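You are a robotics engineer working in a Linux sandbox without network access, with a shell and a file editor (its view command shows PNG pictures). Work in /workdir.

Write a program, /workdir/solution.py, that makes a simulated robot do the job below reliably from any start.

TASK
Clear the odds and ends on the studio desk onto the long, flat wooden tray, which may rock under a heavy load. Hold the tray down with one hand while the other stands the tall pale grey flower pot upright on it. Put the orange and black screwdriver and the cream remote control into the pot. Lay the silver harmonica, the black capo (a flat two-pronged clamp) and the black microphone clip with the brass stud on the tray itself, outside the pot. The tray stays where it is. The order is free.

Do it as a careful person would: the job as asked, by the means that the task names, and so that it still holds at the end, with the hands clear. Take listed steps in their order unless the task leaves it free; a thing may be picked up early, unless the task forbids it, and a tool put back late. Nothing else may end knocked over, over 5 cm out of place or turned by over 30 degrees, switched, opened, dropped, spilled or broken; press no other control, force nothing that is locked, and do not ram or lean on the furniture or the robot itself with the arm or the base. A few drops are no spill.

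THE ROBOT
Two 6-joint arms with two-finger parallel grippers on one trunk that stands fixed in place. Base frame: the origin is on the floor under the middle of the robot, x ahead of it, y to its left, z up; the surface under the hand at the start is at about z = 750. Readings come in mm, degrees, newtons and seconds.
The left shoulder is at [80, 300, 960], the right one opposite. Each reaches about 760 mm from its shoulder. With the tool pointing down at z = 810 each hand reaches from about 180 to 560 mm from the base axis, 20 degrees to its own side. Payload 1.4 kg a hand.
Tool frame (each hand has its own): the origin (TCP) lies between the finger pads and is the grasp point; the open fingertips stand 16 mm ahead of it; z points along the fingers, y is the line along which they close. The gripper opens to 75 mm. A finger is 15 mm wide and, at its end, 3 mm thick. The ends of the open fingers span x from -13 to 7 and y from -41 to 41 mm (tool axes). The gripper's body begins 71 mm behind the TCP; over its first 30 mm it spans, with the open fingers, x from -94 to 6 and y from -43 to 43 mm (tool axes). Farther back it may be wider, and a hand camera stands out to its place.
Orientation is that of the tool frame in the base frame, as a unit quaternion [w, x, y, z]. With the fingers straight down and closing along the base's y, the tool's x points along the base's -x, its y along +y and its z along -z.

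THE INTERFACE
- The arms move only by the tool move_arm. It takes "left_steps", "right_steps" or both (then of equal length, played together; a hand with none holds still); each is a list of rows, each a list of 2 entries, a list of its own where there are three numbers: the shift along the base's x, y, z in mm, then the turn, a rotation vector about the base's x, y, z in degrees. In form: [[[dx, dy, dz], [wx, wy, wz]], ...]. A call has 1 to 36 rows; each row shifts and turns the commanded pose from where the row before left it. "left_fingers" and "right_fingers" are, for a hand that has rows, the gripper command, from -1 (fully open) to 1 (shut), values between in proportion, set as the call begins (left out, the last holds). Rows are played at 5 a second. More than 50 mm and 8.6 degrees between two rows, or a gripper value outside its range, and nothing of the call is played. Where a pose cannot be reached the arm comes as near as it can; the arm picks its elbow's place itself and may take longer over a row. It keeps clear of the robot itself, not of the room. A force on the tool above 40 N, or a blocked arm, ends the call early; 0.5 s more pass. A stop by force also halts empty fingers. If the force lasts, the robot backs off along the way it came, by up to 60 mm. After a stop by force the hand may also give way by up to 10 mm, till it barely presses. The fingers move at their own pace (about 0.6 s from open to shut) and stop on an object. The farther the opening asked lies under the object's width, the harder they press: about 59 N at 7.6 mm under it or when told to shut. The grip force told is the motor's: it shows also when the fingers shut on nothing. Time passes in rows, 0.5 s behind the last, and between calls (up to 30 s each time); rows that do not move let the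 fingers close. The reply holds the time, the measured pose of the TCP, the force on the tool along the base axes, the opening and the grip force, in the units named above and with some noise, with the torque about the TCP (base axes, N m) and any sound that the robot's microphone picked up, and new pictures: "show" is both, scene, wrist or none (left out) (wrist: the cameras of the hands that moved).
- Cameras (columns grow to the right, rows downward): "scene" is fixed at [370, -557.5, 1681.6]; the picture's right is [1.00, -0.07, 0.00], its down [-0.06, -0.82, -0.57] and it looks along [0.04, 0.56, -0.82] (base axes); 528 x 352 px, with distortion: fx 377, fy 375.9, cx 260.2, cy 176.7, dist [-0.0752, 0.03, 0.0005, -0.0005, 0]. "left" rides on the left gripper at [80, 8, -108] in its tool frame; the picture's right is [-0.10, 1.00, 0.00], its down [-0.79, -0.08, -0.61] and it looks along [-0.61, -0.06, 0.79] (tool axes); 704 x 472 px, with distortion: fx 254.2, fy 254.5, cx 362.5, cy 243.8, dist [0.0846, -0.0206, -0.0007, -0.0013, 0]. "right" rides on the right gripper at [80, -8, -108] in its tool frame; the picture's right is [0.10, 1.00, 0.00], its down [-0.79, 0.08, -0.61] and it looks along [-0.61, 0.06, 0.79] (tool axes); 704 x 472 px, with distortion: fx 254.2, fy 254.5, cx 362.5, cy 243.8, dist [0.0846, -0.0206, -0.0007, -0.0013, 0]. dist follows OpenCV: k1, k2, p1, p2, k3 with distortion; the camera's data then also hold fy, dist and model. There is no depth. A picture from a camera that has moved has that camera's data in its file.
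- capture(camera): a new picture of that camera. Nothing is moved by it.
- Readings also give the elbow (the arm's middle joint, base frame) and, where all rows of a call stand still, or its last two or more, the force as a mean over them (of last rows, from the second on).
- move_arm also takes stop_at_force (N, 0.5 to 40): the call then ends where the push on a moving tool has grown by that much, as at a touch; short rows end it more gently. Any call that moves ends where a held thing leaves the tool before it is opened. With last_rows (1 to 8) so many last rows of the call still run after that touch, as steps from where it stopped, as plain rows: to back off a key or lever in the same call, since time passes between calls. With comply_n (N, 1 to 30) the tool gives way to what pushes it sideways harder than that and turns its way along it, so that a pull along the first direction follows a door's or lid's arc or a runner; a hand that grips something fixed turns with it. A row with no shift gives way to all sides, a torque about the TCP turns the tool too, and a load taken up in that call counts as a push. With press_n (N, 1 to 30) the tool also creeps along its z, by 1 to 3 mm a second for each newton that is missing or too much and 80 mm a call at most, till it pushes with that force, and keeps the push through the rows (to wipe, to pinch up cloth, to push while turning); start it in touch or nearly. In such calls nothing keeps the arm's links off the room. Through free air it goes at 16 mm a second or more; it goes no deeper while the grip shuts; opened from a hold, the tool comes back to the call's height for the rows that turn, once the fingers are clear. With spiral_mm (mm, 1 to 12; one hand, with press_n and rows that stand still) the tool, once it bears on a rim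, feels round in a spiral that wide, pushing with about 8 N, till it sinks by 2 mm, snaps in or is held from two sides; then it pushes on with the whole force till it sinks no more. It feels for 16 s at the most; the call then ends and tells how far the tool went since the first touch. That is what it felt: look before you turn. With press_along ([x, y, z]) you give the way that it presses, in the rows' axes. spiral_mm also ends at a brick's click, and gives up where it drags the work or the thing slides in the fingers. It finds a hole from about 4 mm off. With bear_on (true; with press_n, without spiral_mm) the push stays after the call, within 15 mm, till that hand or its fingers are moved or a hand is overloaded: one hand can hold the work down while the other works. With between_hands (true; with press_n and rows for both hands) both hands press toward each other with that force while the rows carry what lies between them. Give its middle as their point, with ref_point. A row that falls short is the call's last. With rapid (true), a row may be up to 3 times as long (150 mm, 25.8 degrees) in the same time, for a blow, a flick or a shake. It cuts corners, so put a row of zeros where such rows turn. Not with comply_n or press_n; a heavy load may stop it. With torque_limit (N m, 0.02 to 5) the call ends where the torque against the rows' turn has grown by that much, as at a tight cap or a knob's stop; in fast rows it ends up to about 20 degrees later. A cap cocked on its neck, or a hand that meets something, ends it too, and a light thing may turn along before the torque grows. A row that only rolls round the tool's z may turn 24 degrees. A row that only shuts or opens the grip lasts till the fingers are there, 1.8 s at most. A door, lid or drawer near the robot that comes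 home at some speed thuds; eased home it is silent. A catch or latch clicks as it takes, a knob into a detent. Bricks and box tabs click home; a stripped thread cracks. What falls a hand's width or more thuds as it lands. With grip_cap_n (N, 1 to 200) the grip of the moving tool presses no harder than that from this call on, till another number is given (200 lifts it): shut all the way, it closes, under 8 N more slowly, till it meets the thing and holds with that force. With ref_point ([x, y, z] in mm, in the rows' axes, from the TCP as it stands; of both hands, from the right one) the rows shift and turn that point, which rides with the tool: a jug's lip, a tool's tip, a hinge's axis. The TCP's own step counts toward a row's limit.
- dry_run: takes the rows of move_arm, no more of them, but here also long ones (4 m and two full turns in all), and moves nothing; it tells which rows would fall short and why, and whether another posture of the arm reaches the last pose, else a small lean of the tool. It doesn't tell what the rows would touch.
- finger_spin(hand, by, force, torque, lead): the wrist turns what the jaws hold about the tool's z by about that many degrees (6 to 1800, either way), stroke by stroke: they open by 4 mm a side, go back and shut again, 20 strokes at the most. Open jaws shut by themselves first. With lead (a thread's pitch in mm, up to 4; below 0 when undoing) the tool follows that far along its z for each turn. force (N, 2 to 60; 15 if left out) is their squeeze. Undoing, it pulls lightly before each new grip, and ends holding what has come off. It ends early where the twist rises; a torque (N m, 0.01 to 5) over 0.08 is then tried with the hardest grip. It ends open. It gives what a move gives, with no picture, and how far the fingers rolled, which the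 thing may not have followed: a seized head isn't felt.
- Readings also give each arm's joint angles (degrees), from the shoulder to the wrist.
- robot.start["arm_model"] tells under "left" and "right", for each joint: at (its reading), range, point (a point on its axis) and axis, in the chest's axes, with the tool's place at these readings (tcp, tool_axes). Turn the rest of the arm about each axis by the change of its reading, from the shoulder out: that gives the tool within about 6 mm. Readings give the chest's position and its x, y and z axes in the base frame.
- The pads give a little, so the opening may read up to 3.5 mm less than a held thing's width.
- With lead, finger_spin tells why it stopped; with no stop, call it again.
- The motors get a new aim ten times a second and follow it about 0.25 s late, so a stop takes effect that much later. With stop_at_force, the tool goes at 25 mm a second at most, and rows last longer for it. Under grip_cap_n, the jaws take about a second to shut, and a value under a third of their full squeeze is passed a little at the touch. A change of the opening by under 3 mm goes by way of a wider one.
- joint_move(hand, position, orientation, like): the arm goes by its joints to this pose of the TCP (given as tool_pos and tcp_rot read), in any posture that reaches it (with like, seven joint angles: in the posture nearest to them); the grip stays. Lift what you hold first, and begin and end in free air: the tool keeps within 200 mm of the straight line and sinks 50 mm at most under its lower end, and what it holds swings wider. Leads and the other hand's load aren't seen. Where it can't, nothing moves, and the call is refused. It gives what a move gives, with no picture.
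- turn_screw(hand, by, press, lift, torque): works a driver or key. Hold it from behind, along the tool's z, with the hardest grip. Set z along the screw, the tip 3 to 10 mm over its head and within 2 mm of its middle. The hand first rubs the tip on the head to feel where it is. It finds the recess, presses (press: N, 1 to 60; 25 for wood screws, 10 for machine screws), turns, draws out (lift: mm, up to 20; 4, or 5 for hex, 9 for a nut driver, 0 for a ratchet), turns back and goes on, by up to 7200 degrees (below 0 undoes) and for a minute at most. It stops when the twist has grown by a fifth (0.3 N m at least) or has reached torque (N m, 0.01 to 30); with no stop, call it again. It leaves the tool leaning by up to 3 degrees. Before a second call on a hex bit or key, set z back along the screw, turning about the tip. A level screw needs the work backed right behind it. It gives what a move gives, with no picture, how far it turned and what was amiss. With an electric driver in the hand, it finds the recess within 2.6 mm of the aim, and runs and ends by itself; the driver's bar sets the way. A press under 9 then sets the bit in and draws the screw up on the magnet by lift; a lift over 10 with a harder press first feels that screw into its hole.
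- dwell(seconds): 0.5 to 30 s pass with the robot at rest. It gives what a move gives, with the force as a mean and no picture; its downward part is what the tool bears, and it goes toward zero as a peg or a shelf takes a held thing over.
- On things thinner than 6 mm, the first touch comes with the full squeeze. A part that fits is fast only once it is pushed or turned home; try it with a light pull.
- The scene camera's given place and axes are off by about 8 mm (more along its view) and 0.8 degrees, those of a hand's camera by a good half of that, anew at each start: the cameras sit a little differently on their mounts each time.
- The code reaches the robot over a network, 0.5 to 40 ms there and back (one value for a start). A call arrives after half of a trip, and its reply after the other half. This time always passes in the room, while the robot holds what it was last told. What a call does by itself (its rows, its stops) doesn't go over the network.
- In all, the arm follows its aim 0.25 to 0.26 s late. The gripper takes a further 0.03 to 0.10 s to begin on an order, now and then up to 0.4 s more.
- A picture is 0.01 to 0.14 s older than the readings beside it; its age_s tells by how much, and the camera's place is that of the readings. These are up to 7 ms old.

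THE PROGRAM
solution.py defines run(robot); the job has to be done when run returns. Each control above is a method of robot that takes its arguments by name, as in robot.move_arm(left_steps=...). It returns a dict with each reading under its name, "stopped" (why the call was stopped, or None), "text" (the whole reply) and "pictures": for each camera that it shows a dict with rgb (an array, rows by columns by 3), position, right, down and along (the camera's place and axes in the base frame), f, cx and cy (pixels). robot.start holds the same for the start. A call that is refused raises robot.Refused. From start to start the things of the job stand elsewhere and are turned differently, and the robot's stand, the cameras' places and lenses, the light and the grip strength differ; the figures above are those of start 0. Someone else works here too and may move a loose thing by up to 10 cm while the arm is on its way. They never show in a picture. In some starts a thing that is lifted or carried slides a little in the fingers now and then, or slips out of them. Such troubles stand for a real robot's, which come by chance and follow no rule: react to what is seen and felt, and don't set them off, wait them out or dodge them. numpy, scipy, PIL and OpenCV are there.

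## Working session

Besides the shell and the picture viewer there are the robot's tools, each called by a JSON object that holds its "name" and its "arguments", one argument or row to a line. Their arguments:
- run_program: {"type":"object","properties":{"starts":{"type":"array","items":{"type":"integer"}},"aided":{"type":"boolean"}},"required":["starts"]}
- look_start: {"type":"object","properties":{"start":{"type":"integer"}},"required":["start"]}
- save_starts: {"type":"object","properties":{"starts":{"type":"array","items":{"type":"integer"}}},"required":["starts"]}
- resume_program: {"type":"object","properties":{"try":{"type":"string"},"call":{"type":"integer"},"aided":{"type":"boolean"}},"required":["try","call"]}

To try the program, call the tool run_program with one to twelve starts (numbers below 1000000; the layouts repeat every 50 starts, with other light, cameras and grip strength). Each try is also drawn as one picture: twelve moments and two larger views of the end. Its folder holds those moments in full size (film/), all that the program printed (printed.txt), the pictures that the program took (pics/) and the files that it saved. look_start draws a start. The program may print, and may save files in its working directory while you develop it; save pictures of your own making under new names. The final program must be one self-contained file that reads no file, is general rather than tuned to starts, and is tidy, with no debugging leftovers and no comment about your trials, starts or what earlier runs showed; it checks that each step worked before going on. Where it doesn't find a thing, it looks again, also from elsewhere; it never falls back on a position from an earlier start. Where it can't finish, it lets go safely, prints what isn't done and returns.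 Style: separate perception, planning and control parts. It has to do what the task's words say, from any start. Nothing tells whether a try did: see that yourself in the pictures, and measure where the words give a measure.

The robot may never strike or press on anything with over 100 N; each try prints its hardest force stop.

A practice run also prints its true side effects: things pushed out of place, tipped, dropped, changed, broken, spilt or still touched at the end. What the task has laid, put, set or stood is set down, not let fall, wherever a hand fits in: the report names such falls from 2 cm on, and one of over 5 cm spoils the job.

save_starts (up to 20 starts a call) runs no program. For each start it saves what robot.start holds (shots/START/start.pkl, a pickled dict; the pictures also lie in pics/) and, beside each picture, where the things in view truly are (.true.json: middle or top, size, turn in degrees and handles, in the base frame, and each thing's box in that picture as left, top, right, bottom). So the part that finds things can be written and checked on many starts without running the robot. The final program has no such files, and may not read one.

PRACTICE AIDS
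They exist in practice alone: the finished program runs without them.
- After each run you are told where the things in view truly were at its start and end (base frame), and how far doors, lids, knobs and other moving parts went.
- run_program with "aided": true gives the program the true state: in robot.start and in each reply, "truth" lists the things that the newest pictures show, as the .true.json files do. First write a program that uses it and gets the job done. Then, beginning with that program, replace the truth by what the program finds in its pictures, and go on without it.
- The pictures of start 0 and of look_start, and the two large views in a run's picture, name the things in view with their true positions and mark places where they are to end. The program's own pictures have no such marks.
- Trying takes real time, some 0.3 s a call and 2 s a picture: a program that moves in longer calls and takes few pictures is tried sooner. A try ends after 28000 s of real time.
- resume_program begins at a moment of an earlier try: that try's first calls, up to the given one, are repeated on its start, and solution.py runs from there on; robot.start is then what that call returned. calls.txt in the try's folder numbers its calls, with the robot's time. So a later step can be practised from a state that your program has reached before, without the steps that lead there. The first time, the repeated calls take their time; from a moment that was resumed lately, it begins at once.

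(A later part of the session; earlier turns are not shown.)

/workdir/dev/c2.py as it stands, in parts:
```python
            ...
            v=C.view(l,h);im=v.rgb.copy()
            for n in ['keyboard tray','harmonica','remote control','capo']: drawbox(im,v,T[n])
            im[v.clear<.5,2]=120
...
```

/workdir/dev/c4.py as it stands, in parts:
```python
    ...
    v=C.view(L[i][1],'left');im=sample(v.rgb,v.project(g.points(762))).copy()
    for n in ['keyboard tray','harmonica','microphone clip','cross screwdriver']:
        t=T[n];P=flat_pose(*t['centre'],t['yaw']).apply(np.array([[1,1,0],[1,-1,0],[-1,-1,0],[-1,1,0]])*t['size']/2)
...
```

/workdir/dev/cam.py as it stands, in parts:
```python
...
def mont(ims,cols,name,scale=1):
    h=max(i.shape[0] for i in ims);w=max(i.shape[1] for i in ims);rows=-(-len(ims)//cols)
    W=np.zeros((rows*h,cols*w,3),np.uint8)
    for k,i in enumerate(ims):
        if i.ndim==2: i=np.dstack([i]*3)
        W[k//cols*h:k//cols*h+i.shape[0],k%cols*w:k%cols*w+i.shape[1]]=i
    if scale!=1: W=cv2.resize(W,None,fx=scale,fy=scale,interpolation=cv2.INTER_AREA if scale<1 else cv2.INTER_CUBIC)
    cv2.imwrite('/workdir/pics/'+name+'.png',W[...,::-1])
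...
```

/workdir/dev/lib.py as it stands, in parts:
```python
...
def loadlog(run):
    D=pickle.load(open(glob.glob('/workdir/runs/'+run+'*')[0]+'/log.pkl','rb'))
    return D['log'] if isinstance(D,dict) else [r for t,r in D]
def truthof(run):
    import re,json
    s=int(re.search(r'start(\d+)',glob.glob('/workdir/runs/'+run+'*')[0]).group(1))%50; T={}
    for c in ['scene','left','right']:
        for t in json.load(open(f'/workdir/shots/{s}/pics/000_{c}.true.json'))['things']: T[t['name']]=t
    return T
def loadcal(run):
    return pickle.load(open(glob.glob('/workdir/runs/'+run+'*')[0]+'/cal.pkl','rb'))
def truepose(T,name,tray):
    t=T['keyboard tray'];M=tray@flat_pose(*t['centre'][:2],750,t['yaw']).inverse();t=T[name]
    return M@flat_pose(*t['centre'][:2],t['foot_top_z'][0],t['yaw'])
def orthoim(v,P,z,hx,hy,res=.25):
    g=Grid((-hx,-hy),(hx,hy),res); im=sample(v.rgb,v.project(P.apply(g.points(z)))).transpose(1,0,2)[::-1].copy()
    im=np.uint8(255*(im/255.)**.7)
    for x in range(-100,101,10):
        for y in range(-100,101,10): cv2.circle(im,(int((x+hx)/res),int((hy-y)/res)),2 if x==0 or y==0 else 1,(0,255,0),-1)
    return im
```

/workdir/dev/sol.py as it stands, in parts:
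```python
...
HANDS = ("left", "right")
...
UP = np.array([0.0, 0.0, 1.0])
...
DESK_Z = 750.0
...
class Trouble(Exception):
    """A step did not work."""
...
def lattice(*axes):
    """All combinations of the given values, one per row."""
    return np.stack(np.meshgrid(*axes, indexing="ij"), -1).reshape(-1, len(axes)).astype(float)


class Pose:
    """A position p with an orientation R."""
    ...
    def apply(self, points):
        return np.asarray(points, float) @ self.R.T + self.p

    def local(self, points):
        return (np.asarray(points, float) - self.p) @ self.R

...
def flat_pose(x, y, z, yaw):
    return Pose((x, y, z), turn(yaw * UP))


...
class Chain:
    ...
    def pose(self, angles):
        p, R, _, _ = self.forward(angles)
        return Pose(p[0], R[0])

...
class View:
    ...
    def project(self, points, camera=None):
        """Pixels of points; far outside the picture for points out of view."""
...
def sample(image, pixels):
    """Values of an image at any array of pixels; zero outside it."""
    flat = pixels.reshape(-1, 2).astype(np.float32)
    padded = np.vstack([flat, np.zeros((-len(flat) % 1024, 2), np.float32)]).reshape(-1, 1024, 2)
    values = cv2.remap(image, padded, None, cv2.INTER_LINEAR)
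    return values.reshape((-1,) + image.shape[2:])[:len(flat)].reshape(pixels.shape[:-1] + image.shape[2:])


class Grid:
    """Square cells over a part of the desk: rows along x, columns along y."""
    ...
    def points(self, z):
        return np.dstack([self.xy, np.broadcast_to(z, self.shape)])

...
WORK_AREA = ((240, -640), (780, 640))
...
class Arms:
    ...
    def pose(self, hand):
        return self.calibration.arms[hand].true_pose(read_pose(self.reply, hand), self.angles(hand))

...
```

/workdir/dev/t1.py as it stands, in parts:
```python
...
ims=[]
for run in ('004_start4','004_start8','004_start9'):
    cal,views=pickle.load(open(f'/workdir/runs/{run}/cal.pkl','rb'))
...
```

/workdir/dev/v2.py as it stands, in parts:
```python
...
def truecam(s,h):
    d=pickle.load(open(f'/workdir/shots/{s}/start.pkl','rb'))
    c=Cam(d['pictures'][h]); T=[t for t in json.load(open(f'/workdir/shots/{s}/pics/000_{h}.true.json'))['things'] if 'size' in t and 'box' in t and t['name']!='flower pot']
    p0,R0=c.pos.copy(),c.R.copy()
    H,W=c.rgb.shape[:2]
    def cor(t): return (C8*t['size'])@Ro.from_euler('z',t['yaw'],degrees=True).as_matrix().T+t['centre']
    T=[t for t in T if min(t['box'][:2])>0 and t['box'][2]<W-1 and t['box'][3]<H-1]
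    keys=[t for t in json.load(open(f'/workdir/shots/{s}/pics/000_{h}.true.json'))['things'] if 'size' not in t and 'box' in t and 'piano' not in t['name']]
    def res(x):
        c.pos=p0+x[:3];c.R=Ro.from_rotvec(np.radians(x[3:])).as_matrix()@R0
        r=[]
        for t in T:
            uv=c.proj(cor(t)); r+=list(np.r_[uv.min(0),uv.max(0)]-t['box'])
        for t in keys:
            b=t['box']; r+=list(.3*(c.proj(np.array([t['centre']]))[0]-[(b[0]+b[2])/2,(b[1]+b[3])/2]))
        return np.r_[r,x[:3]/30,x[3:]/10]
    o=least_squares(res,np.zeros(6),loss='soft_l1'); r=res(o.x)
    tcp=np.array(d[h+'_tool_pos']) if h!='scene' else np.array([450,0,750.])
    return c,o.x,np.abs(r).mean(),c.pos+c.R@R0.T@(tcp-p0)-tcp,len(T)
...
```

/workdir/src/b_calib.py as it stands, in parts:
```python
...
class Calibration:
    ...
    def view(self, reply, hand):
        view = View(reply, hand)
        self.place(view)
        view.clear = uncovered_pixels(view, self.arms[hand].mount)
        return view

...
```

View /workdir/pics/a.png

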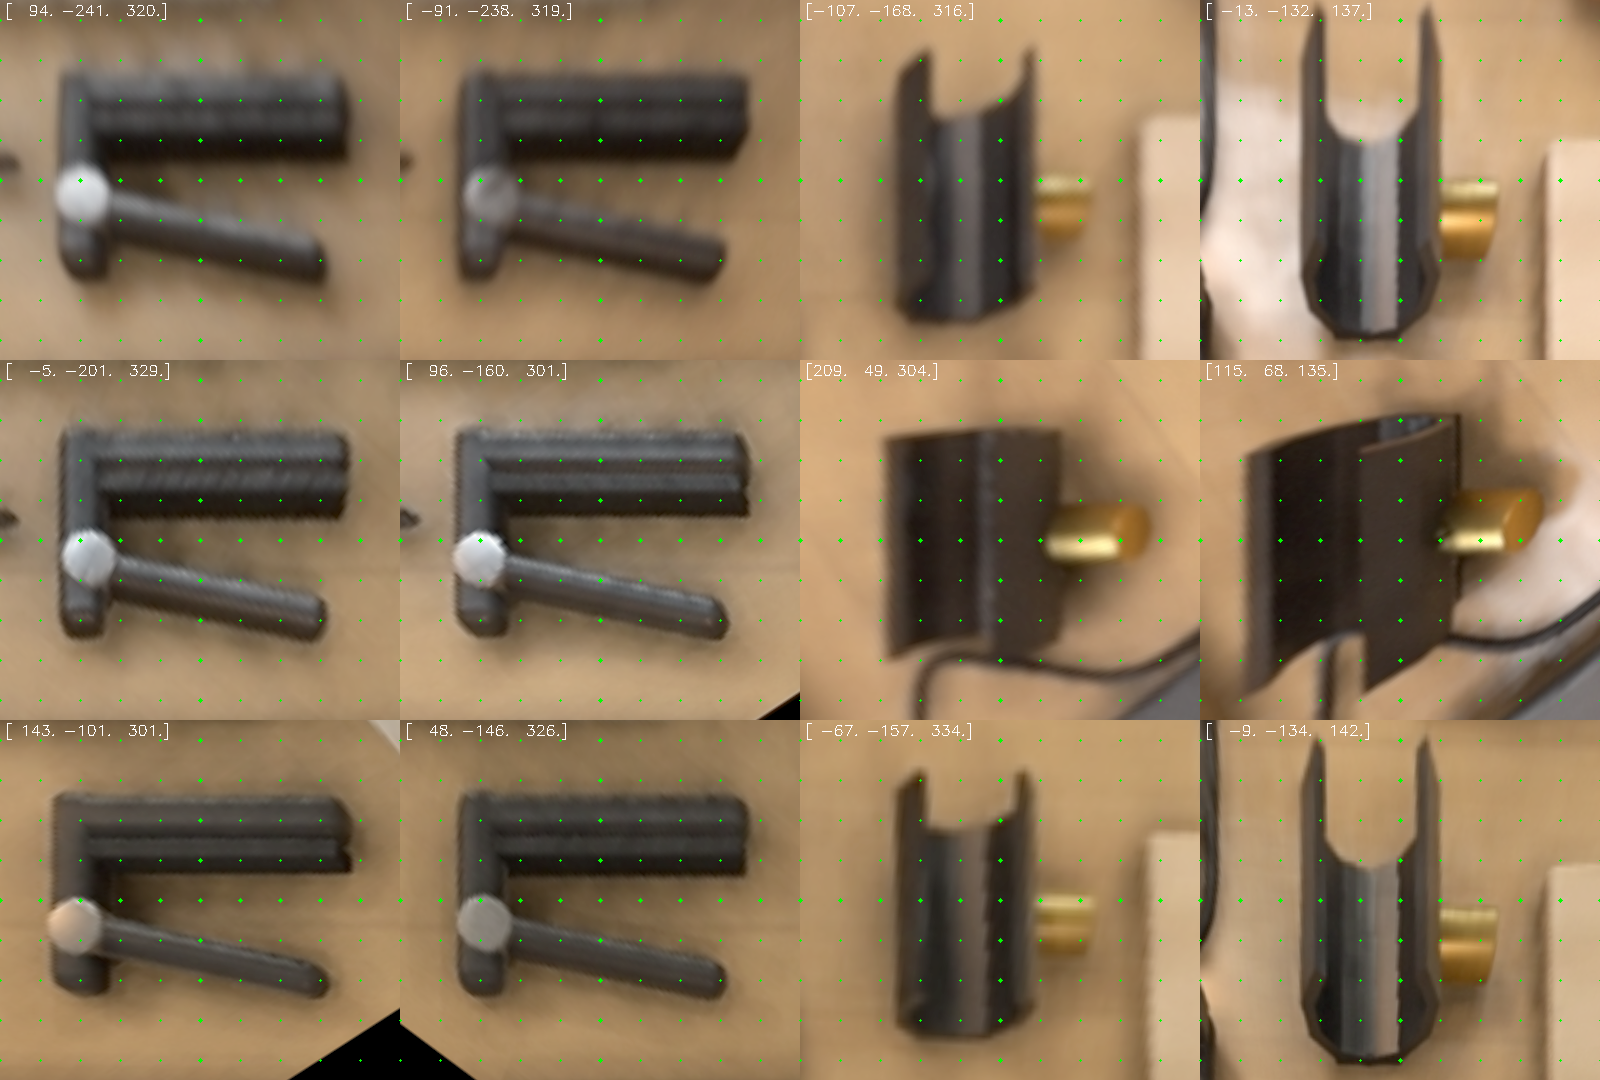

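```bash
cd /workdir/dev; cat > t2.py <<'E'
from lib import *
ims=[]
for run in ('004_start4','004_start9'):
    cal,views,tr=loadcal(run);L=loadlog(run);T=truthof(run)
    views=views+[cal.view(L[i],'left') for i in (16,17,18,19)]+[cal.view(L[i],'right') for i in (8,9)]
    for n,z,hx in (('cross screwdriver',15.5,110),('harmonica',18,60),('remote control',10,60)):
        P=truepose(T,n,tr)
        if n[0]=='r': P=P@flat_pose(0,0,0,90)
        def q(v):
            d=v.camera.p-P.p
            return sample(v.clear,v.project(P.apply(lattice([-hx+10,0,hx-10],[-15,15],[10])))).min()*d[2]**2/np.linalg.norm(d)**3
        r=[]
        for v in sorted(views,key=q)[-2:]:
            im=orthoim(v,P,z,hx,28,.3);cv2.putText(im,str(P.local(v.camera.p).round()),(5,15),0,.5,(255,255,255));r.append(im)
        ims+=r if hx>100 else [np.hstack(r)]
r=[]
for run in ('004_start4','004_start9','005'):
    cal,views,tr=loadcal(run);T=truthof(run);P=truepose(T,'flower pot',tr)
    for v in (views[1],views[11]) if run!='005' else (views[7],views[9]):
        im=cv2.resize(v.rgb,None,fx=1.5,fy=1.5,interpolation=cv2.INTER_CUBIC);a=np.linspace(0,2*np.pi,60);U=[]
        for rr,z in ((73,185),(66,185),(66,100),(58,25),(45,0)):
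            uv=(v.project(P.apply(np.c_[rr*np.cos(a),rr*np.sin(a),z+0*a]))+.5)*1.5-.5;U.append(uv)
            for u in uv: cv2.circle(im,np.int32(u*16),12,(0,255,0),-1,cv2.LINE_AA,4)
        c=np.int32(np.vstack(U).mean(0)-[183,200]).clip(0);r.append(im[c[1]:c[1]+400,c[0]:c[0]+366])
mont(ims,2,'a');mont(r,3,'b')
E
python t2.py
```

```text
(no output)
```

View /workdir/pics/a.png

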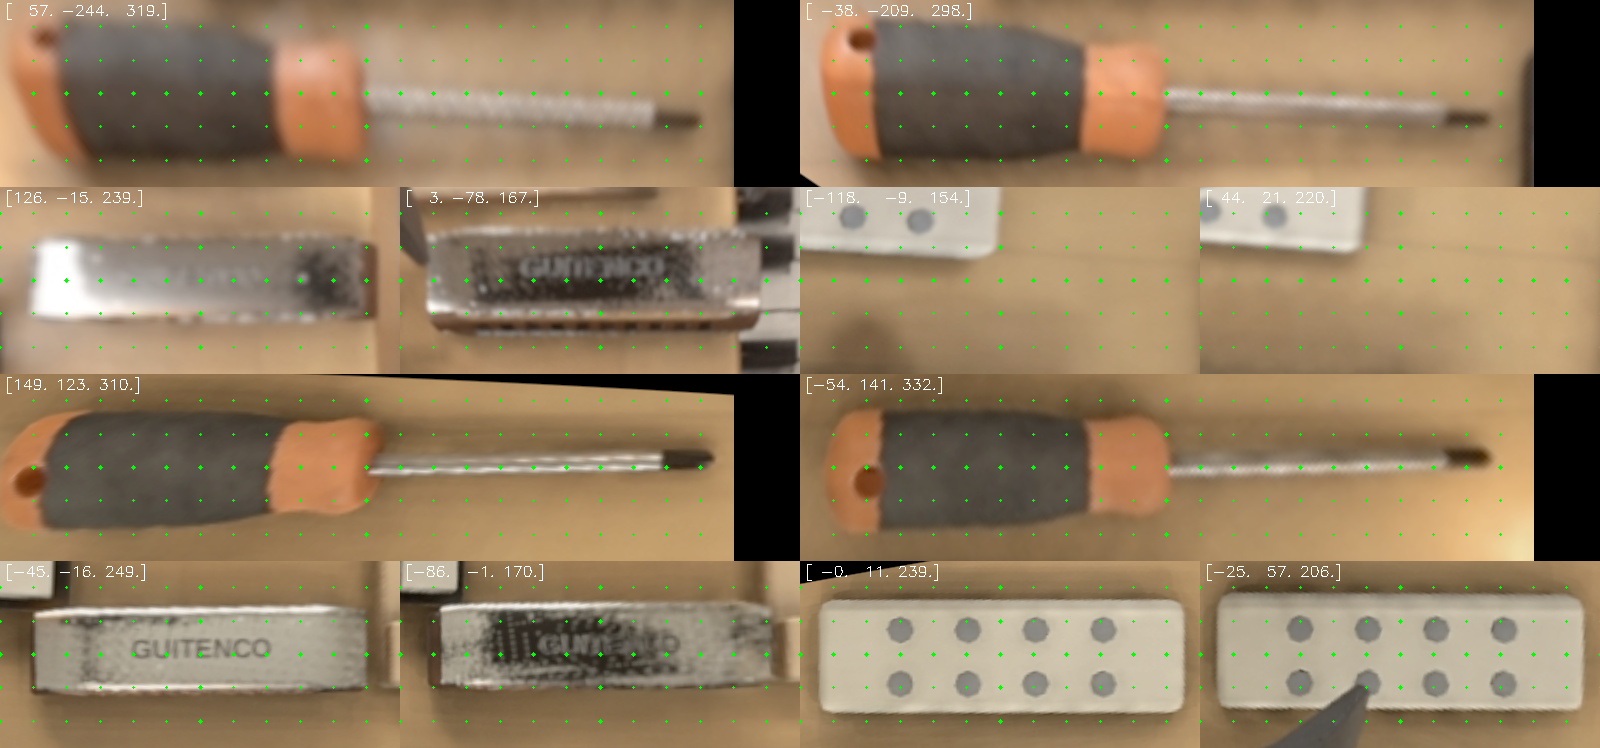

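View /workdir/pics/b.png

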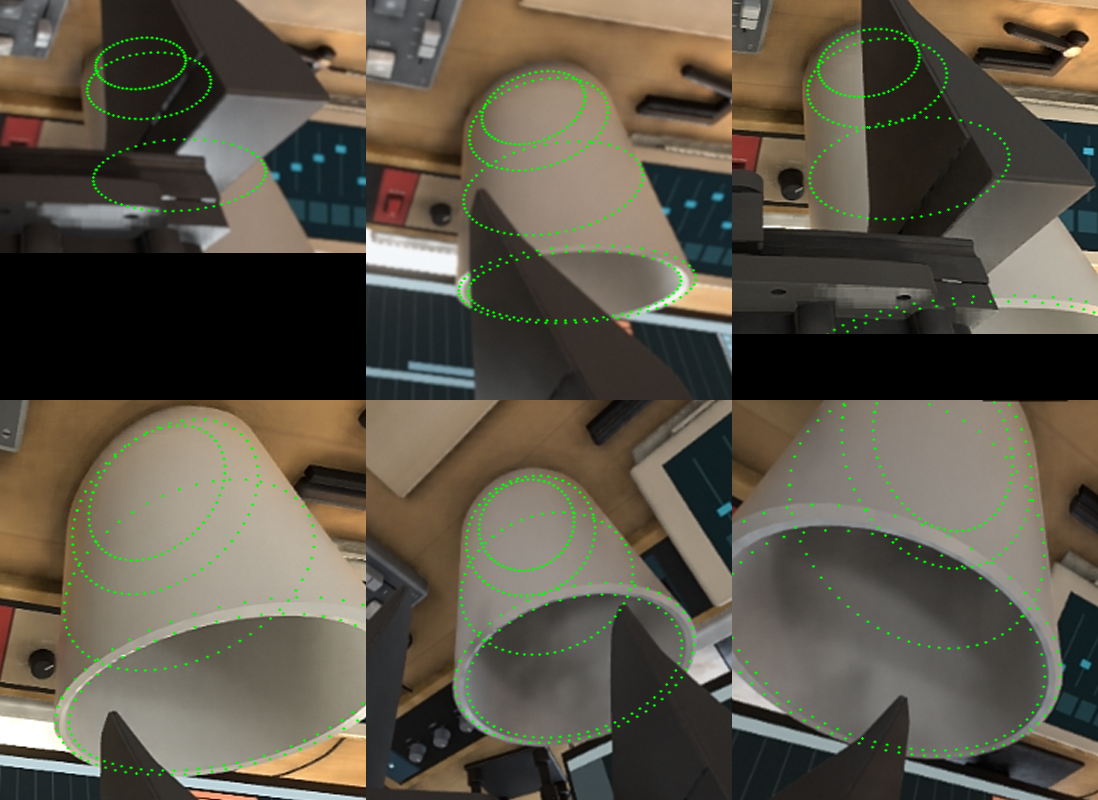

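```bash
cd /workdir; cat > src/a_shapes.py <<'E'


# =============================================================================
# The things: convex coloured parts in a frame on the surface that they lie on
# =============================================================================

def block(xs, ys, zs):
    return lattice(xs, ys, zs)


def ring(radius, z, count=48):
    angles = np.arange(count) * 2 * np.pi / count
    return np.c_[radius * np.cos(angles), radius * np.sin(angles), np.full(count, z)]


def rod(a, b, radius, end_radius=None):
    tip_over = Rotation.align_vectors([np.subtract(b, a)], [UP])[0]
    return np.vstack([tip_over.apply(ring(radius, 0, 12)) + a, tip_over.apply(ring(end_radius or radius, 0, 12)) + b])


@dataclass(eq=False)
class Grip:
    """A place where a thing can be pinched."""
    at: tuple               # the point between the fingertips
    across: float           # direction in which the fingers close
    width: float
    openings: tuple         # the most forgiving one first
    most_roll: float        # how far the line between the fingertips may slope
    cost: float = 0.0


@dataclass(eq=False)
class Shape:
    name: str
    parts: list             # colour and corner points; later parts are painted over earlier ones
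    grips: list = field(default_factory=list)

    def __post_init__(self):
        self.points = np.vstack([points for _, points in self.parts])
        self.height = self.points[:, 2].max()
        self.radius = np.hypot(*self.points[:, :2].T).max()


@dataclass(eq=False)
class Thing:
    shape: Shape
    pose: Pose


TRAY_BED, TRAY_STRIP = 8.0, 14.0
TRAY = Shape("tray", [("tray", block([-220, 220], [-75, 75], [0, TRAY_BED])),
                      ("tray", block([-220, 220], [-75, -53], [0, TRAY_STRIP]))])

POT_HEIGHT, POT_WALL = 184.0, 6.0
POT_LEVELS, POT_RADII = [0, 25, 100, POT_HEIGHT], [52, 62, 67, 73]
POT = Shape("flower pot", [("pale", np.vstack([ring(r, z) for r, z in zip(POT_RADII, POT_LEVELS)]))])

SCREWDRIVER = Shape("screwdriver", [("silver", rod((0, 0, 15), (100, 0, 14), 3)),
                                    ("orange", np.vstack([rod((-103, 0, 16), (-98, 0, 16), 8, 15),
                                                          rod((-98, 0, 16), (-88, 0, 16), 15, 16.5)])),
                                    ("orange", rod((-24, 0, 15), (-1, 0, 15), 14.5)),
                                    ("black", np.vstack([rod((-88, 0, 16), (-55, 0, 16), 16.5),
                                                         rod((-55, 0, 16), (-25, 0, 15), 16.5, 13.5)]))])

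REMOTE = Shape("remote control", [("cream", block([-55, 55], [-17, 17], [1, 10]))])

HARMONICA = Shape("harmonica", [("silver", np.vstack([block([-51, 51], [-14, 14], [6, 15]),
                                                      block([-49, 49], [-11, 11], [1, 20]))]))])

CLIP = Shape("microphone clip", [("brass", rod((10, 0, 17), (26, 0, 17), 7)),
                                 ("black", np.minimum(rod((-8, -27.5, 17), (-8, 27.5, 17), 17.5), 30))])

CAPO = Shape("capo", [("black", rod((-29.5, -24, 6), (-29.5, 25, 6), 5.5)),
                      ("black", np.vstack([rod((-30, 20.5, 6), (36, 20.5, 6), 5.5), block([-25, 36], [9], [1, 11])])),
                      ("black", rod((-28, -5, 6), (31, -19, 6), 4.5)),
                      ("silver", rod((-29, -5, 6), (-29, -5, 12), 6.5))])
E
cd dev; cat >> lib.py <<'E'
TN={TRAY:'keyboard tray',POT:'flower pot',SCREWDRIVER:'cross screwdriver',REMOTE:'remote control',HARMONICA:'harmonica',CLIP:'microphone clip',CAPO:'capo'}
def tpose(T,sh,tray):
    return truepose(T,TN[sh],tray)@flat_pose(0,0,0,90*(sh is REMOTE))
E
cat > t3.py <<'E'
from lib import *
from collections import defaultdict
S=defaultdict(list);g=Grid(*WORK_AREA,4)
for run in ('004_start4','004_start8','004_start9','005'):
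    cal,views,tr=loadcal(run);L=loadlog(run);T=truthof(run)
    ref={}
    for h in HANDS:
        t=np.vstack([sample(v.tone,v.project(g.points(750)))[sample(v.clear,v.project(g.points(750)))>.99] for v in views if v.hand==h])
        t=t[t[:,0]>np.median(t[:,0])-.2]; w=np.percentile(t[:,1],80); w0=w
        for k in range(3): ref[h]=np.median(t[abs(t[:,1]-w)<.1],0); w=ref[h][1]
        print(run,h,w0,ref[h])
    if run!='005': views=views+[cal.view(L[i],'left') for i in (16,17,18,19)]
    for v in views:
        t=v.tone-ref[v.hand]; px=v.project(g.points(750)); s=sample(t,px)[sample(v.clear,px)>.99]
        t[...,0]-=np.median(s[(abs(s[:,1])<.08)&(abs(s[:,2])<.08)&(abs(s[:,0])<.7),0])
        lab=np.zeros(v.clear.shape,np.uint8);names=['']
        def paint(n,P):
            uv=v.project(P)
            if (uv<-900).any(): return
            names.append(n);cv2.fillConvexPoly(lab,cv2.convexHull(np.int32(uv*16)),len(names)-1,8,4)
        for yy in range(-200,200,40):
            paint('desk',tr.apply(block([yy,yy+40],[80,95],[0])));paint('tray',tr.apply(block([yy,yy+40],[-70,70],[8])))
        for sh in (SCREWDRIVER,REMOTE,HARMONICA,CLIP,CAPO,POT):
            for c,p in sh.parts: paint(sh.name[:6]+' '+c,tpose(T,sh,tr).apply(p))
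        for k,n in enumerate(names[1:],1):
            m=cv2.erode(np.uint8((lab==k)&(v.clear>0)),np.ones((3,3)))>0
            if m.sum()>5: x=t[m];S[n].append(x[np.random.randint(0,len(x),100)])
for n,x in S.items():
    x=np.vstack(x);print('%-15s'%n,*np.percentile(x,[10,25,50,75,90],axis=0).T)
E
python t3.py
```

```text
Traceback (most recent call last):
  File "/workdir/dev/t3.py", line 1, in <module>
    from lib import *
  File "/workdir/dev/lib.py", line 8, in <module>
    from sol import *
  File "/workdir/dev/sol.py", line 299
    block([-49, 49], [-11, 11], [1, 20]))]))])
                                        ^
SyntaxError: closing parenthesis ')' does not match opening parenthesis '[' on line 298
```

```bash
cd /workdir/dev; sed -i 's/\[1, 20\]))\]))\])/[1, 20])]))])/' ../src/a_shapes.py; python t3.py
```

```text
004_start4 left 0.65244436 [ 4.87  0.66 -0.11]
004_start4 right 0.6259935 [ 4.8   0.62 -0.13]
004_start8 left 0.6771698 [ 4.85  0.68 -0.1 ]
004_start8 right 0.5925705 [ 4.87  0.59 -0.13]
004_start9 left 0.7465746 [ 4.71  0.75 -0.18]
004_start9 right 0.70746744 [ 4.74  0.71 -0.18]
005 left 0.6197374 [ 4.61  0.62 -0.11]
005 right 0.58849883 [ 4.64  0.58 -0.11]
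desk            [-0.12 -0.03  0.07  0.17  0.29] [-0.11 -0.03  0.    0.03  0.05] [-0.02 -0.01  0.01  0.02  0.05]
tray            [0.29 0.35 0.41 0.46 0.52] [-0.29 -0.28 -0.26 -0.24 -0.22] [0.05 0.06 0.07 0.08 0.09]
screwd orange   [-0.57 -0.34 -0.1   0.06  0.17] [0.08 0.24 0.4  0.57 0.69] [0.07 0.11 0.15 0.19 0.22]
screwd black    [-1.05 -0.83 -0.57 -0.32 -0.04] [-0.5  -0.45 -0.28  0.06  0.44] [0.09 0.11 0.13 0.16 0.2 ]
harmon silver   [-0.71 -0.33 -0.11  0.13  0.35] [-0.54 -0.5  -0.41 -0.26 -0.06] [0.07 0.09 0.11 0.12 0.14]
microp brass    [-0.76 -0.53 -0.26  0.01  0.24] [-0.08  0.05  0.31  0.57  0.79] [-0.44 -0.35 -0.24 -0.12  0.  ]
microp black    [-1.74 -1.42 -1.14 -0.72 -0.17] [-0.53 -0.41 -0.26 -0.1   0.03] [0.02 0.08 0.14 0.17 0.2 ]
capo black      [-1.55 -1.24 -0.99 -0.74 -0.46] [-0.54 -0.47 -0.33 -0.16  0.01] [0.03 0.09 0.13 0.16 0.17]
screwd silver   [-0.21 -0.08  0.11  0.23  0.35] [-0.45 -0.34 -0.18 -0.08 -0.03] [0.02 0.04 0.07 0.11 0.13]
remote cream    [-0.12  0.18  0.36  0.47  0.51] [-0.51 -0.48 -0.47 -0.44 -0.29] [0.07 0.08 0.08 0.09 0.1 ]
capo silver     [-0.79 -0.43 -0.15  0.2   0.47] [-0.61 -0.55 -0.47 -0.35 -0.23] [0.09 0.12 0.14 0.15 0.16]
flower pale     [-0.15  0.02  0.17  0.32  0.47] [-0.57 -0.51 -0.4  -0.32 -0.25] [0.08 0.1  0.11 0.12 0.14]
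```

```bash
cd /workdir; cat > src/c_perception.py <<'E'


# =============================================================================
# Perception
# =============================================================================

# Lightness, warmth and redness, counted from the desk's: middle and spread.
COLOURS = {"desk": ((-0.05, 0.0, 0.005), (0.32, 0.08, 0.03)),
           "tray": ((0.36, -0.255, 0.07), (0.16, 0.05, 0.025)),
           "black": ((-1.1, -0.35, 0.13), (0.4, 0.2, 0.05)),
           "orange": ((-0.1, 0.5, 0.16), (0.35, 0.2, 0.06)),
           "brass": ((-0.2, 0.4, -0.28), (0.4, 0.3, 0.1)),
           "cream": ((0.35, -0.47, 0.085), (0.22, 0.06, 0.025)),
           "silver": ((-0.15, -0.44, 0.11), (0.5, 0.11, 0.03)),
           "pale": ((0.12, -0.43, 0.115), (0.28, 0.11, 0.025))}
WOODS = ("desk", "tray")
ANY_COLOUR = 3.0
LEAST_MATCH = 0.35


def desk_tones(view):
    pixels = view.project(Grid(*WORK_AREA, 5).points(DESK_Z))
    return sample(view.tone, pixels)[sample(view.clear, pixels) > 0.99]


class Palette:
    """Tells colours apart whatever a camera's cast and a picture's exposure are, with the desk as the measure."""

    def __init__(self, views):
        self.desk = {}
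        for hand in HANDS:
            tones = np.vstack([desk_tones(v) for v in views if v.hand == hand])
            tones = tones[tones[:, 0] > np.median(tones[:, 0]) - 0.2]
            self.desk[hand] = np.median(tones[abs(tones[:, 1] - np.percentile(tones[:, 1], 80)) < 0.1], 0)

    def label(self, view):
        """Gives the view, for each colour, how sure each pixel is to have it rather than that of the wood."""
        desk = self.desk[view.hand].copy()
        tones = desk_tones(view)
        tones = tones[(abs(tones - desk) < (0.7, 0.08, 0.08)).all(1)]
        if len(tones) > 50:
            desk[0] = np.median(tones[:, 0])
        odds = {}
        for colour, (middle, spread) in COLOURS.items():
            off = (view.tone - np.float32(desk + middle)) / np.float32(spread)
            odds[colour] = (1 + (off * off).sum(2) / 5) ** -4 / np.float32(np.prod(spread))
        wood, everything = odds["desk"] + odds["tray"], sum(odds.values()) + ANY_COLOUR
        view.colours = {colour: own / (everything if colour in WOODS else own + wood + ANY_COLOUR)
                        for colour, own in odds.items()}
        view.colours["wood"] = wood / everything
        return view


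def sharpness(view, points):
    """How finely, and how squarely from above, a view shows level places."""
    offsets = view.camera.p - points
    return 1e5 * np.maximum(offsets[..., 2], 0) ** 2 / (offsets * offsets).sum(-1) ** 2


def paint(image, corners, value):
    """Fills the convex hull of (column, row) corners."""
    cv2.fillConvexPoly(image, cv2.convexHull(np.rint(corners * 16).astype(np.int32)), value, cv2.LINE_8, 4)


def surroundings(covered, cell):
    """The band round a covered area."""
    distance = cv2.distanceTransform(np.uint8(~covered), cv2.DIST_L2, 3) * cell
    return (distance > 2.5) & (distance < 9)


def footprint(shape, pose, grid, eye=None):
    """Number (from 1) of the part that covers each cell, seen from straight above or from an eye."""
    labels = np.zeros(grid.shape, np.uint8)
    for number, (_, points) in enumerate(shape.parts, 1):
        points = pose.apply(points)
        if eye is not None:
            points = cast(points, eye, pose.p[2])
        paint(labels, ((points[:, :2] - grid.low) / grid.cell)[:, ::-1], number)
    return labels


def cast(points, eye, z):
    """Where the lines from an eye through points meet a level."""
    return eye + (points - eye) * (z - eye[2]) / np.minimum(points[:, 2:] - eye[2], -5)


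def plan_view(views, grid, z, colours):
    """Maps of colours on a level, from all views together, and how well each cell was seen."""
    points = grid.points(z)
    sums, seen = {colour: np.zeros(grid.shape, np.float32) for colour in colours}, np.full(grid.shape, 1e-3)
    for view in views:
        pixels = view.project(points)
        weight = sample(view.clear, pixels) * sharpness(view, points) ** 2
        seen += weight
        for colour in colours:
            sums[colour] += weight * sample(view.colours[colour], pixels)
    return {colour: np.float32(total / seen) for colour, total in sums.items()}, seen


def likely_poses(shape, views, grid, allowed, count, around="wood"):
    """The best places (x, y, yaw) for a shape's footprint on the colour maps."""
    names = np.array([""] + [colour for colour, _ in shape.parts])
    maps, _ = plan_view(views, grid, DESK_Z + shape.height / 2, {around, *names[1:]})
    maps[around][~allowed] = 0.5
    half = np.ceil((shape.radius + 10) / grid.cell) * grid.cell
    patch = Grid((-half, -half), (half + 1, half + 1), grid.cell)
    best, yaws = np.zeros(grid.shape), np.zeros(grid.shape)
    for yaw in np.arange(-180, 180, min(12, 300 / shape.radius)):
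        painted = names[footprint(shape, flat_pose(0, 0, 0, yaw), patch)]
        masks = {colour: np.float32(painted == colour) for colour in set(names[1:])}
        inside = (sum(cv2.filter2D(maps[colour], -1, mask / mask.sum() ** 0.5) for colour, mask in masks.items())
                  / sum(mask.sum() ** 0.5 for mask in masks.values()))
        band = np.float32(surroundings(painted != "", grid.cell))
        score = inside * cv2.filter2D(maps[around], -1, band / band.sum()) * allowed
        yaws[score > best], best = yaw, np.maximum(best, score)
    peaks = np.argwhere((best == ndimage.maximum_filter(best, int(40 / grid.cell))) & (best > 0.15))
    peaks = sorted(map(tuple, peaks), key=lambda cell: -best[cell])[:count]
    return [(*grid.xy[cell], yaws[cell]) for cell in peaks]


def climb(score, start, steps, rounds):
    """Pattern search for the highest score; the steps are halved from round to round."""
    best, top = np.array(start, float), score(np.array(start, float))
    for size in 0.5 ** np.arange(rounds):
        for _ in range(6):
            before = top
            for step in np.vstack([np.diag(steps), -np.diag(steps)]) * size:
                value = score(best + step)
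                if value > top:
                    best, top = best + step, value
            if top == before:
                break
    return best, top


class Patch:
    """What one view shows round a thing's place, laid out on the surface under it."""

    def __init__(self, view, shape, pose):
        self.shape, self.eye = shape, view.camera.p
        outline = cast(pose.apply(shape.points), self.eye, pose.p[2])[:, :2]
        self.grid = Grid(outline.min(0) - 20, outline.max(0) + 20, 0.6)
        pixels = view.project(self.grid.points(pose.p[2]))
        self.weight = sample(view.clear, pixels) * np.float32(sharpness(view, pose.p))
        self.maps = np.array([self.weight * sample(view.colours[colour], pixels)
                              for colour in ["wood"] + [colour for colour, _ in shape.parts]])

    def agreement(self, pose):
        return np.take_along_axis(self.maps, footprint(self.shape, pose, self.grid, self.eye)[None], 0).sum()

    def tally(self, pose):
        """Agreeing and seen area of the band round the thing, and of each part."""
        labels = footprint(self.shape, pose, self.grid, self.eye)
        areas = [surroundings(labels > 0, self.grid.cell)] + [labels == n for n in range(1, len(self.maps))]
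        return np.array([[agreeing[area].sum(), self.weight[area].sum()] for agreeing, area in zip(self.maps, areas)])


def visibility(view, shape, pose):
    return sample(view.clear, view.project(pose.apply(shape.points))).mean()


def fit_thing(shape, pose, views):
    """The pose near a guess at which a lying thing best fits the views, and how well it does (0 to 1)."""
    worth = {v: visibility(v, shape, pose) ** 2 * sharpness(v, pose.p) for v in views}
    patches = [Patch(v, shape, pose) for v in sorted(views, key=worth.get)[-4:]
               if worth[v] > max(0.04, 0.15 * max(worth.values()))]
    if not patches:
        return pose, 0.0

    def posed(x):
        return flat_pose(x[0], x[1], pose.p[2], x[2])

    best, _ = climb(lambda x: sum(patch.agreement(posed(x)) for patch in patches),
                    (*pose.p[:2], pose.yaw), (3, 3, 240 / shape.radius), 4)
    agreeing, seen = sum(patch.tally(posed(best)) for patch in patches).T + 1e-6
    return posed(best), agreeing[0] / seen[0] * np.average(agreeing[1:] / seen[1:], weights=seen[1:] ** 0.5)


def pot_contrast(views, feet):
    """How clearly the views show the rim and the sides of a pot standing at each of these places."""
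    total, seen = np.zeros(len(feet)), np.full(len(feet), 20.0)
    levels = np.linspace(25, 175, 12)
    radii = np.interp(levels, POT_LEVELS, POT_RADII)
    rim = np.array([ring(POT_RADII[-1] + off, POT_HEIGHT, 24) for off in (2.5, -2.5, 2.5 - POT_WALL, -2.5 - POT_WALL)])
    for view in views:
        dx, dy, dz = (view.camera.p - feet).T
        aside = np.arccos(np.minimum((POT_RADII[-1] + 0.07 * (dz - POT_HEIGHT)) / np.hypot(dx, dy), 1))
        pairs = [np.broadcast_to(np.hstack([rim[:2], rim[2:]]), (len(feet), 2, 48, 3))]
        for bearing in (np.arctan2(dy, dx) + aside, np.arctan2(dy, dx) - aside):
            outward = np.c_[np.cos(bearing), np.sin(bearing), 0 * bearing][:, None, None]
            pairs.append(outward * (radii + [[2.5], [-2.5]])[..., None] + levels[:, None] * UP)
        pixels = view.project(feet[:, None, None] + np.concatenate(pairs, 2))
        tones, clear = sample(view.tone, pixels), sample(view.clear, pixels).min(1)
        step = np.linalg.norm((tones[:, 0] - tones[:, 1]) * (1, 2, 2), axis=2)
        total, seen = total + (clear * step / (step + 0.15)).sum(1), seen + clear.sum(1)
    return total / seen


def fit_pot(foot, views, within):
    """The pot's pose near a guess, and how clearly it shows."""
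    feet = foot + lattice(*[np.arange(-within, within + 1, 3)] * 2, [0])
    best, clearness = climb(lambda x: pot_contrast(views, x[None])[0] - 3e-4 * (x[2] - foot[2]) ** 2,
                            feet[pot_contrast(views, feet).argmax()], (2, 2, 2), 3)
    return Pose(best), clearness


def likely_pot_places(views, grid, count):
    """Places over which the views show pale grey at all heights."""
    pale = np.prod([plan_view(views, grid, DESK_Z + z, ["pale"])[0]["pale"] for z in (50, 110, 170)], 0)
    pale = ndimage.gaussian_filter(pale, 28 / grid.cell)
    peaks = np.argwhere((pale == ndimage.maximum_filter(pale, int(60 / grid.cell))) & (pale > 0.03))
    return [grid.xy[cell] for cell in sorted(map(tuple, peaks), key=lambda cell: -pale[cell])[:count]]


def find_tray(views):
    grid = Grid(*WORK_AREA, 3)
    for x, y, yaw in likely_poses(TRAY, views, grid, np.ones(grid.shape, bool), 1, around="desk"):
        return flat_pose(x, y, DESK_Z, yaw % 180 - 180)
    raise Trouble("the tray is not to be seen")
E
cd dev; cat > p1.py <<'E'
from lib import *
ims=[]
for run in sys.argv[1:]:
    cal,views,tr=loadcal(run);T=truthof(run);t0=time.time()
    pal=Palette(views);[pal.label(v) for v in views];print(run,time.time()-t0)
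    t=find_tray(views);print('tray',t.p-tr.p,t.yaw-tr.yaw,time.time()-t0)
    for xy in likely_pot_places(views,Grid(*WORK_AREA,5),3):
        P,q=fit_pot(np.r_[xy,750],views,30);tp=tpose(T,POT,tr).p;print(' pot',xy-tp[:2],P.p-tp,'%.2f'%q)
    print(time.time()-t0)
    g=Grid(*WORK_AREA,2);al=g.xy[...,0]>tr.p[0]-95
    for sh in (SCREWDRIVER,REMOTE,HARMONICA,CLIP,CAPO):
        s=''
        for x,y,yaw in likely_poses(sh,views,g,al,4):
            P,q=fit_thing(sh,flat_pose(x,y,750,yaw),views);tp=tpose(T,sh,tr)
            s+=' | %.1f %.1f %.0f q%.2f'%(*(P.p-tp.p)[:2],(P.yaw-tp.yaw+180)%360-180,q)
        print(sh.name[:6],s,'%.0f'%(time.time()-t0))
    m,seen=plan_view(views,g,756,['desk','tray','black','silver','wood','pale'])
    ims+=[np.uint8(255*np.dstack([m['wood'],m['tray'],0*seen]).clip(0,1)),np.uint8(255*np.dstack([m['black'],m['silver'],m['pale']]).clip(0,1))]
mont(ims,2,'a',1.4)
E
python p1.py 004_start4 004_start8 004_start9 005
```

```text
004_start4 1.287001132965088
tray [ 1.6  -1.58  0.  ] -0.17612893450838385 3.723814010620117
 pot [-6.25 -6.33] [ 0.75 -0.33  3.5 ] 0.64
 pot [-356.25  353.67] [-343.25  370.67    1.5 ] 0.49
 pot [-356.25 -186.33] [-383.25 -200.83   -3.5 ] 0.51
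4.36161994934082
screwd  | -2.5 0.5 -2 q0.68 | 2.0 105.3 178 q0.50 | -195.6 -785.5 -167 q0.18 | -193.1 -734.8 90 q0.28 9
remote  | 1.8 -0.5 -180 q0.83 | 37.5 684.2 174 q0.11 | -7.7 548.7 -94 q0.35 | 65.9 633.2 69 q0.20 11
harmon  | -4.8 -548.9 -83 q0.82 | 1.5 -0.1 0 q0.68 | 64.7 -735.8 83 q0.40 | 51.0 -571.3 87 q0.18 12
microp  | -6.4 1.1 0 q0.51 | -142.5 -890.8 150 q0.41 | -48.4 -758.4 -62 q0.38 | 70.0 -95.5 -91 q0.38 14
capo  | 0.2 0.3 -0 q0.72 | -218.8 -599.8 -99 q0.34 | -217.6 -604.7 -95 q0.29 | -98.3 -429.7 4 q0.29 15
004_start8 1.0526790618896484
tray [2.37 0.12 0.  ] 0.149921681754833 3.4176530838012695
 pot [-323.55  447.33] [-320.55  459.83    0.  ] 0.48
 pot [-333.55   -2.67] [-327.55  -20.67    0.  ] 0.52
 pot [ 71.45 -27.67] [37.45 -0.67  0.  ] 0.38
3.903017997741699
screwd  | -1.6 1.4 -2 q0.68 | 0.3 105.7 -179 q0.46 | -126.5 -529.6 180 q0.24 | -133.0 -633.9 -15 q0.24 8
remote  | 0.2 -2.3 179 q0.65 | 22.7 611.0 22 q0.51 | 69.5 669.7 -42 q0.23 | 61.4 705.1 25 q0.18 10
harmon  | -15.7 -609.3 -27 q0.73 | 2.7 0.3 -0 q0.72 | 74.9 -761.8 165 q0.43 | 55.3 -614.8 1 q0.47 11
microp  | 2.0 0.4 1 q0.59 | -35.6 -104.1 38 q0.38 | -147.8 353.3 -50 q0.22 | -150.4 -739.6 28 q0.13 13
capo  | 0.9 0.9 -0 q0.70 | -229.9 502.5 150 q0.30 | -231.0 433.0 153 q0.31 | -237.4 376.2 141 q0.18 15
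004_start9 1.129500389099121
tray [1.17 1.   0.  ] -0.3818056414704074 3.6653263568878174
 pot [14.79  5.59] [1.29 0.09 1.5 ] 0.66
 pot [-135.21 -189.41] [-111.21 -168.41    0.5 ] 0.49
 pot [ 74.79 420.59] [ 50.79 394.59   0.  ] 0.53
4.180889844894409
screwd  | -0.5 0.2 1 q0.80 | 2.5 -108.1 -176 q0.47 | -147.0 116.7 90 q0.29 | -107.6 -578.1 11 q0.15 9
remote  | 0.7 0.2 -0 q0.92 | 0.9 586.8 175 q0.57 | 226.1 149.9 -4 q0.28 | 255.6 412.7 -0 q0.32 10
harmon  | 0.2 -582.3 -1 q0.80 | 1.6 0.0 0 q0.76 | 90.1 -759.6 -12 q0.38 | 79.2 -599.2 -8 q0.07 12
microp  | -1.8 0.5 0 q0.69 | 69.0 -164.7 -90 q0.43 | -7.5 -716.9 171 q0.11 | 81.4 -287.1 129 q0.36 13
capo  | -0.5 0.7 -0 q0.82 | -233.9 -131.2 149 q0.30 | -71.7 294.8 58 q0.38 | -239.2 369.7 146 q0.39 15
005 0.9989058971405029
tray [ 0.03 -0.99  0.  ] -0.026970663379970006 3.43648362159729
 pot [20.3  -0.57] [ 0.8  -0.57  3.5 ] 0.66
 pot [-149.7  -170.57] [-170.7  -139.57    0.  ] 0.50
 pot [ 85.3  414.43] [ 68.3  398.43   0.  ] 0.54
4.064756870269775
screwd  | -1.1 1.2 -2 q0.71 | 8.7 104.8 174 q0.43 | -131.8 -532.3 -165 q0.18 | -4.8 -79.0 179 q0.23 8
remote  | 0.2 -1.0 0 q0.89 | 3.1 572.1 178 q0.54 | 209.9 131.2 -176 q0.37 | 39.8 668.6 -178 q0.25 10
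harmon  | 2.5 -569.7 -2 q0.77 | 2.3 -0.5 -1 q0.77 | 67.4 -763.4 167 q0.36 | 50.9 -613.9 -2 q0.36 11
microp  | -3.4 1.6 -2 q0.57 | -8.6 -93.8 -87 q0.40 | -125.3 -726.5 -86 q0.19 | -129.8 -748.9 -62 q0.17 12
capo  | -0.3 1.0 0 q0.78 | -229.2 229.3 153 q0.35 | -230.7 176.3 149 q0.33 | -237.4 92.6 143 q0.23 14
```

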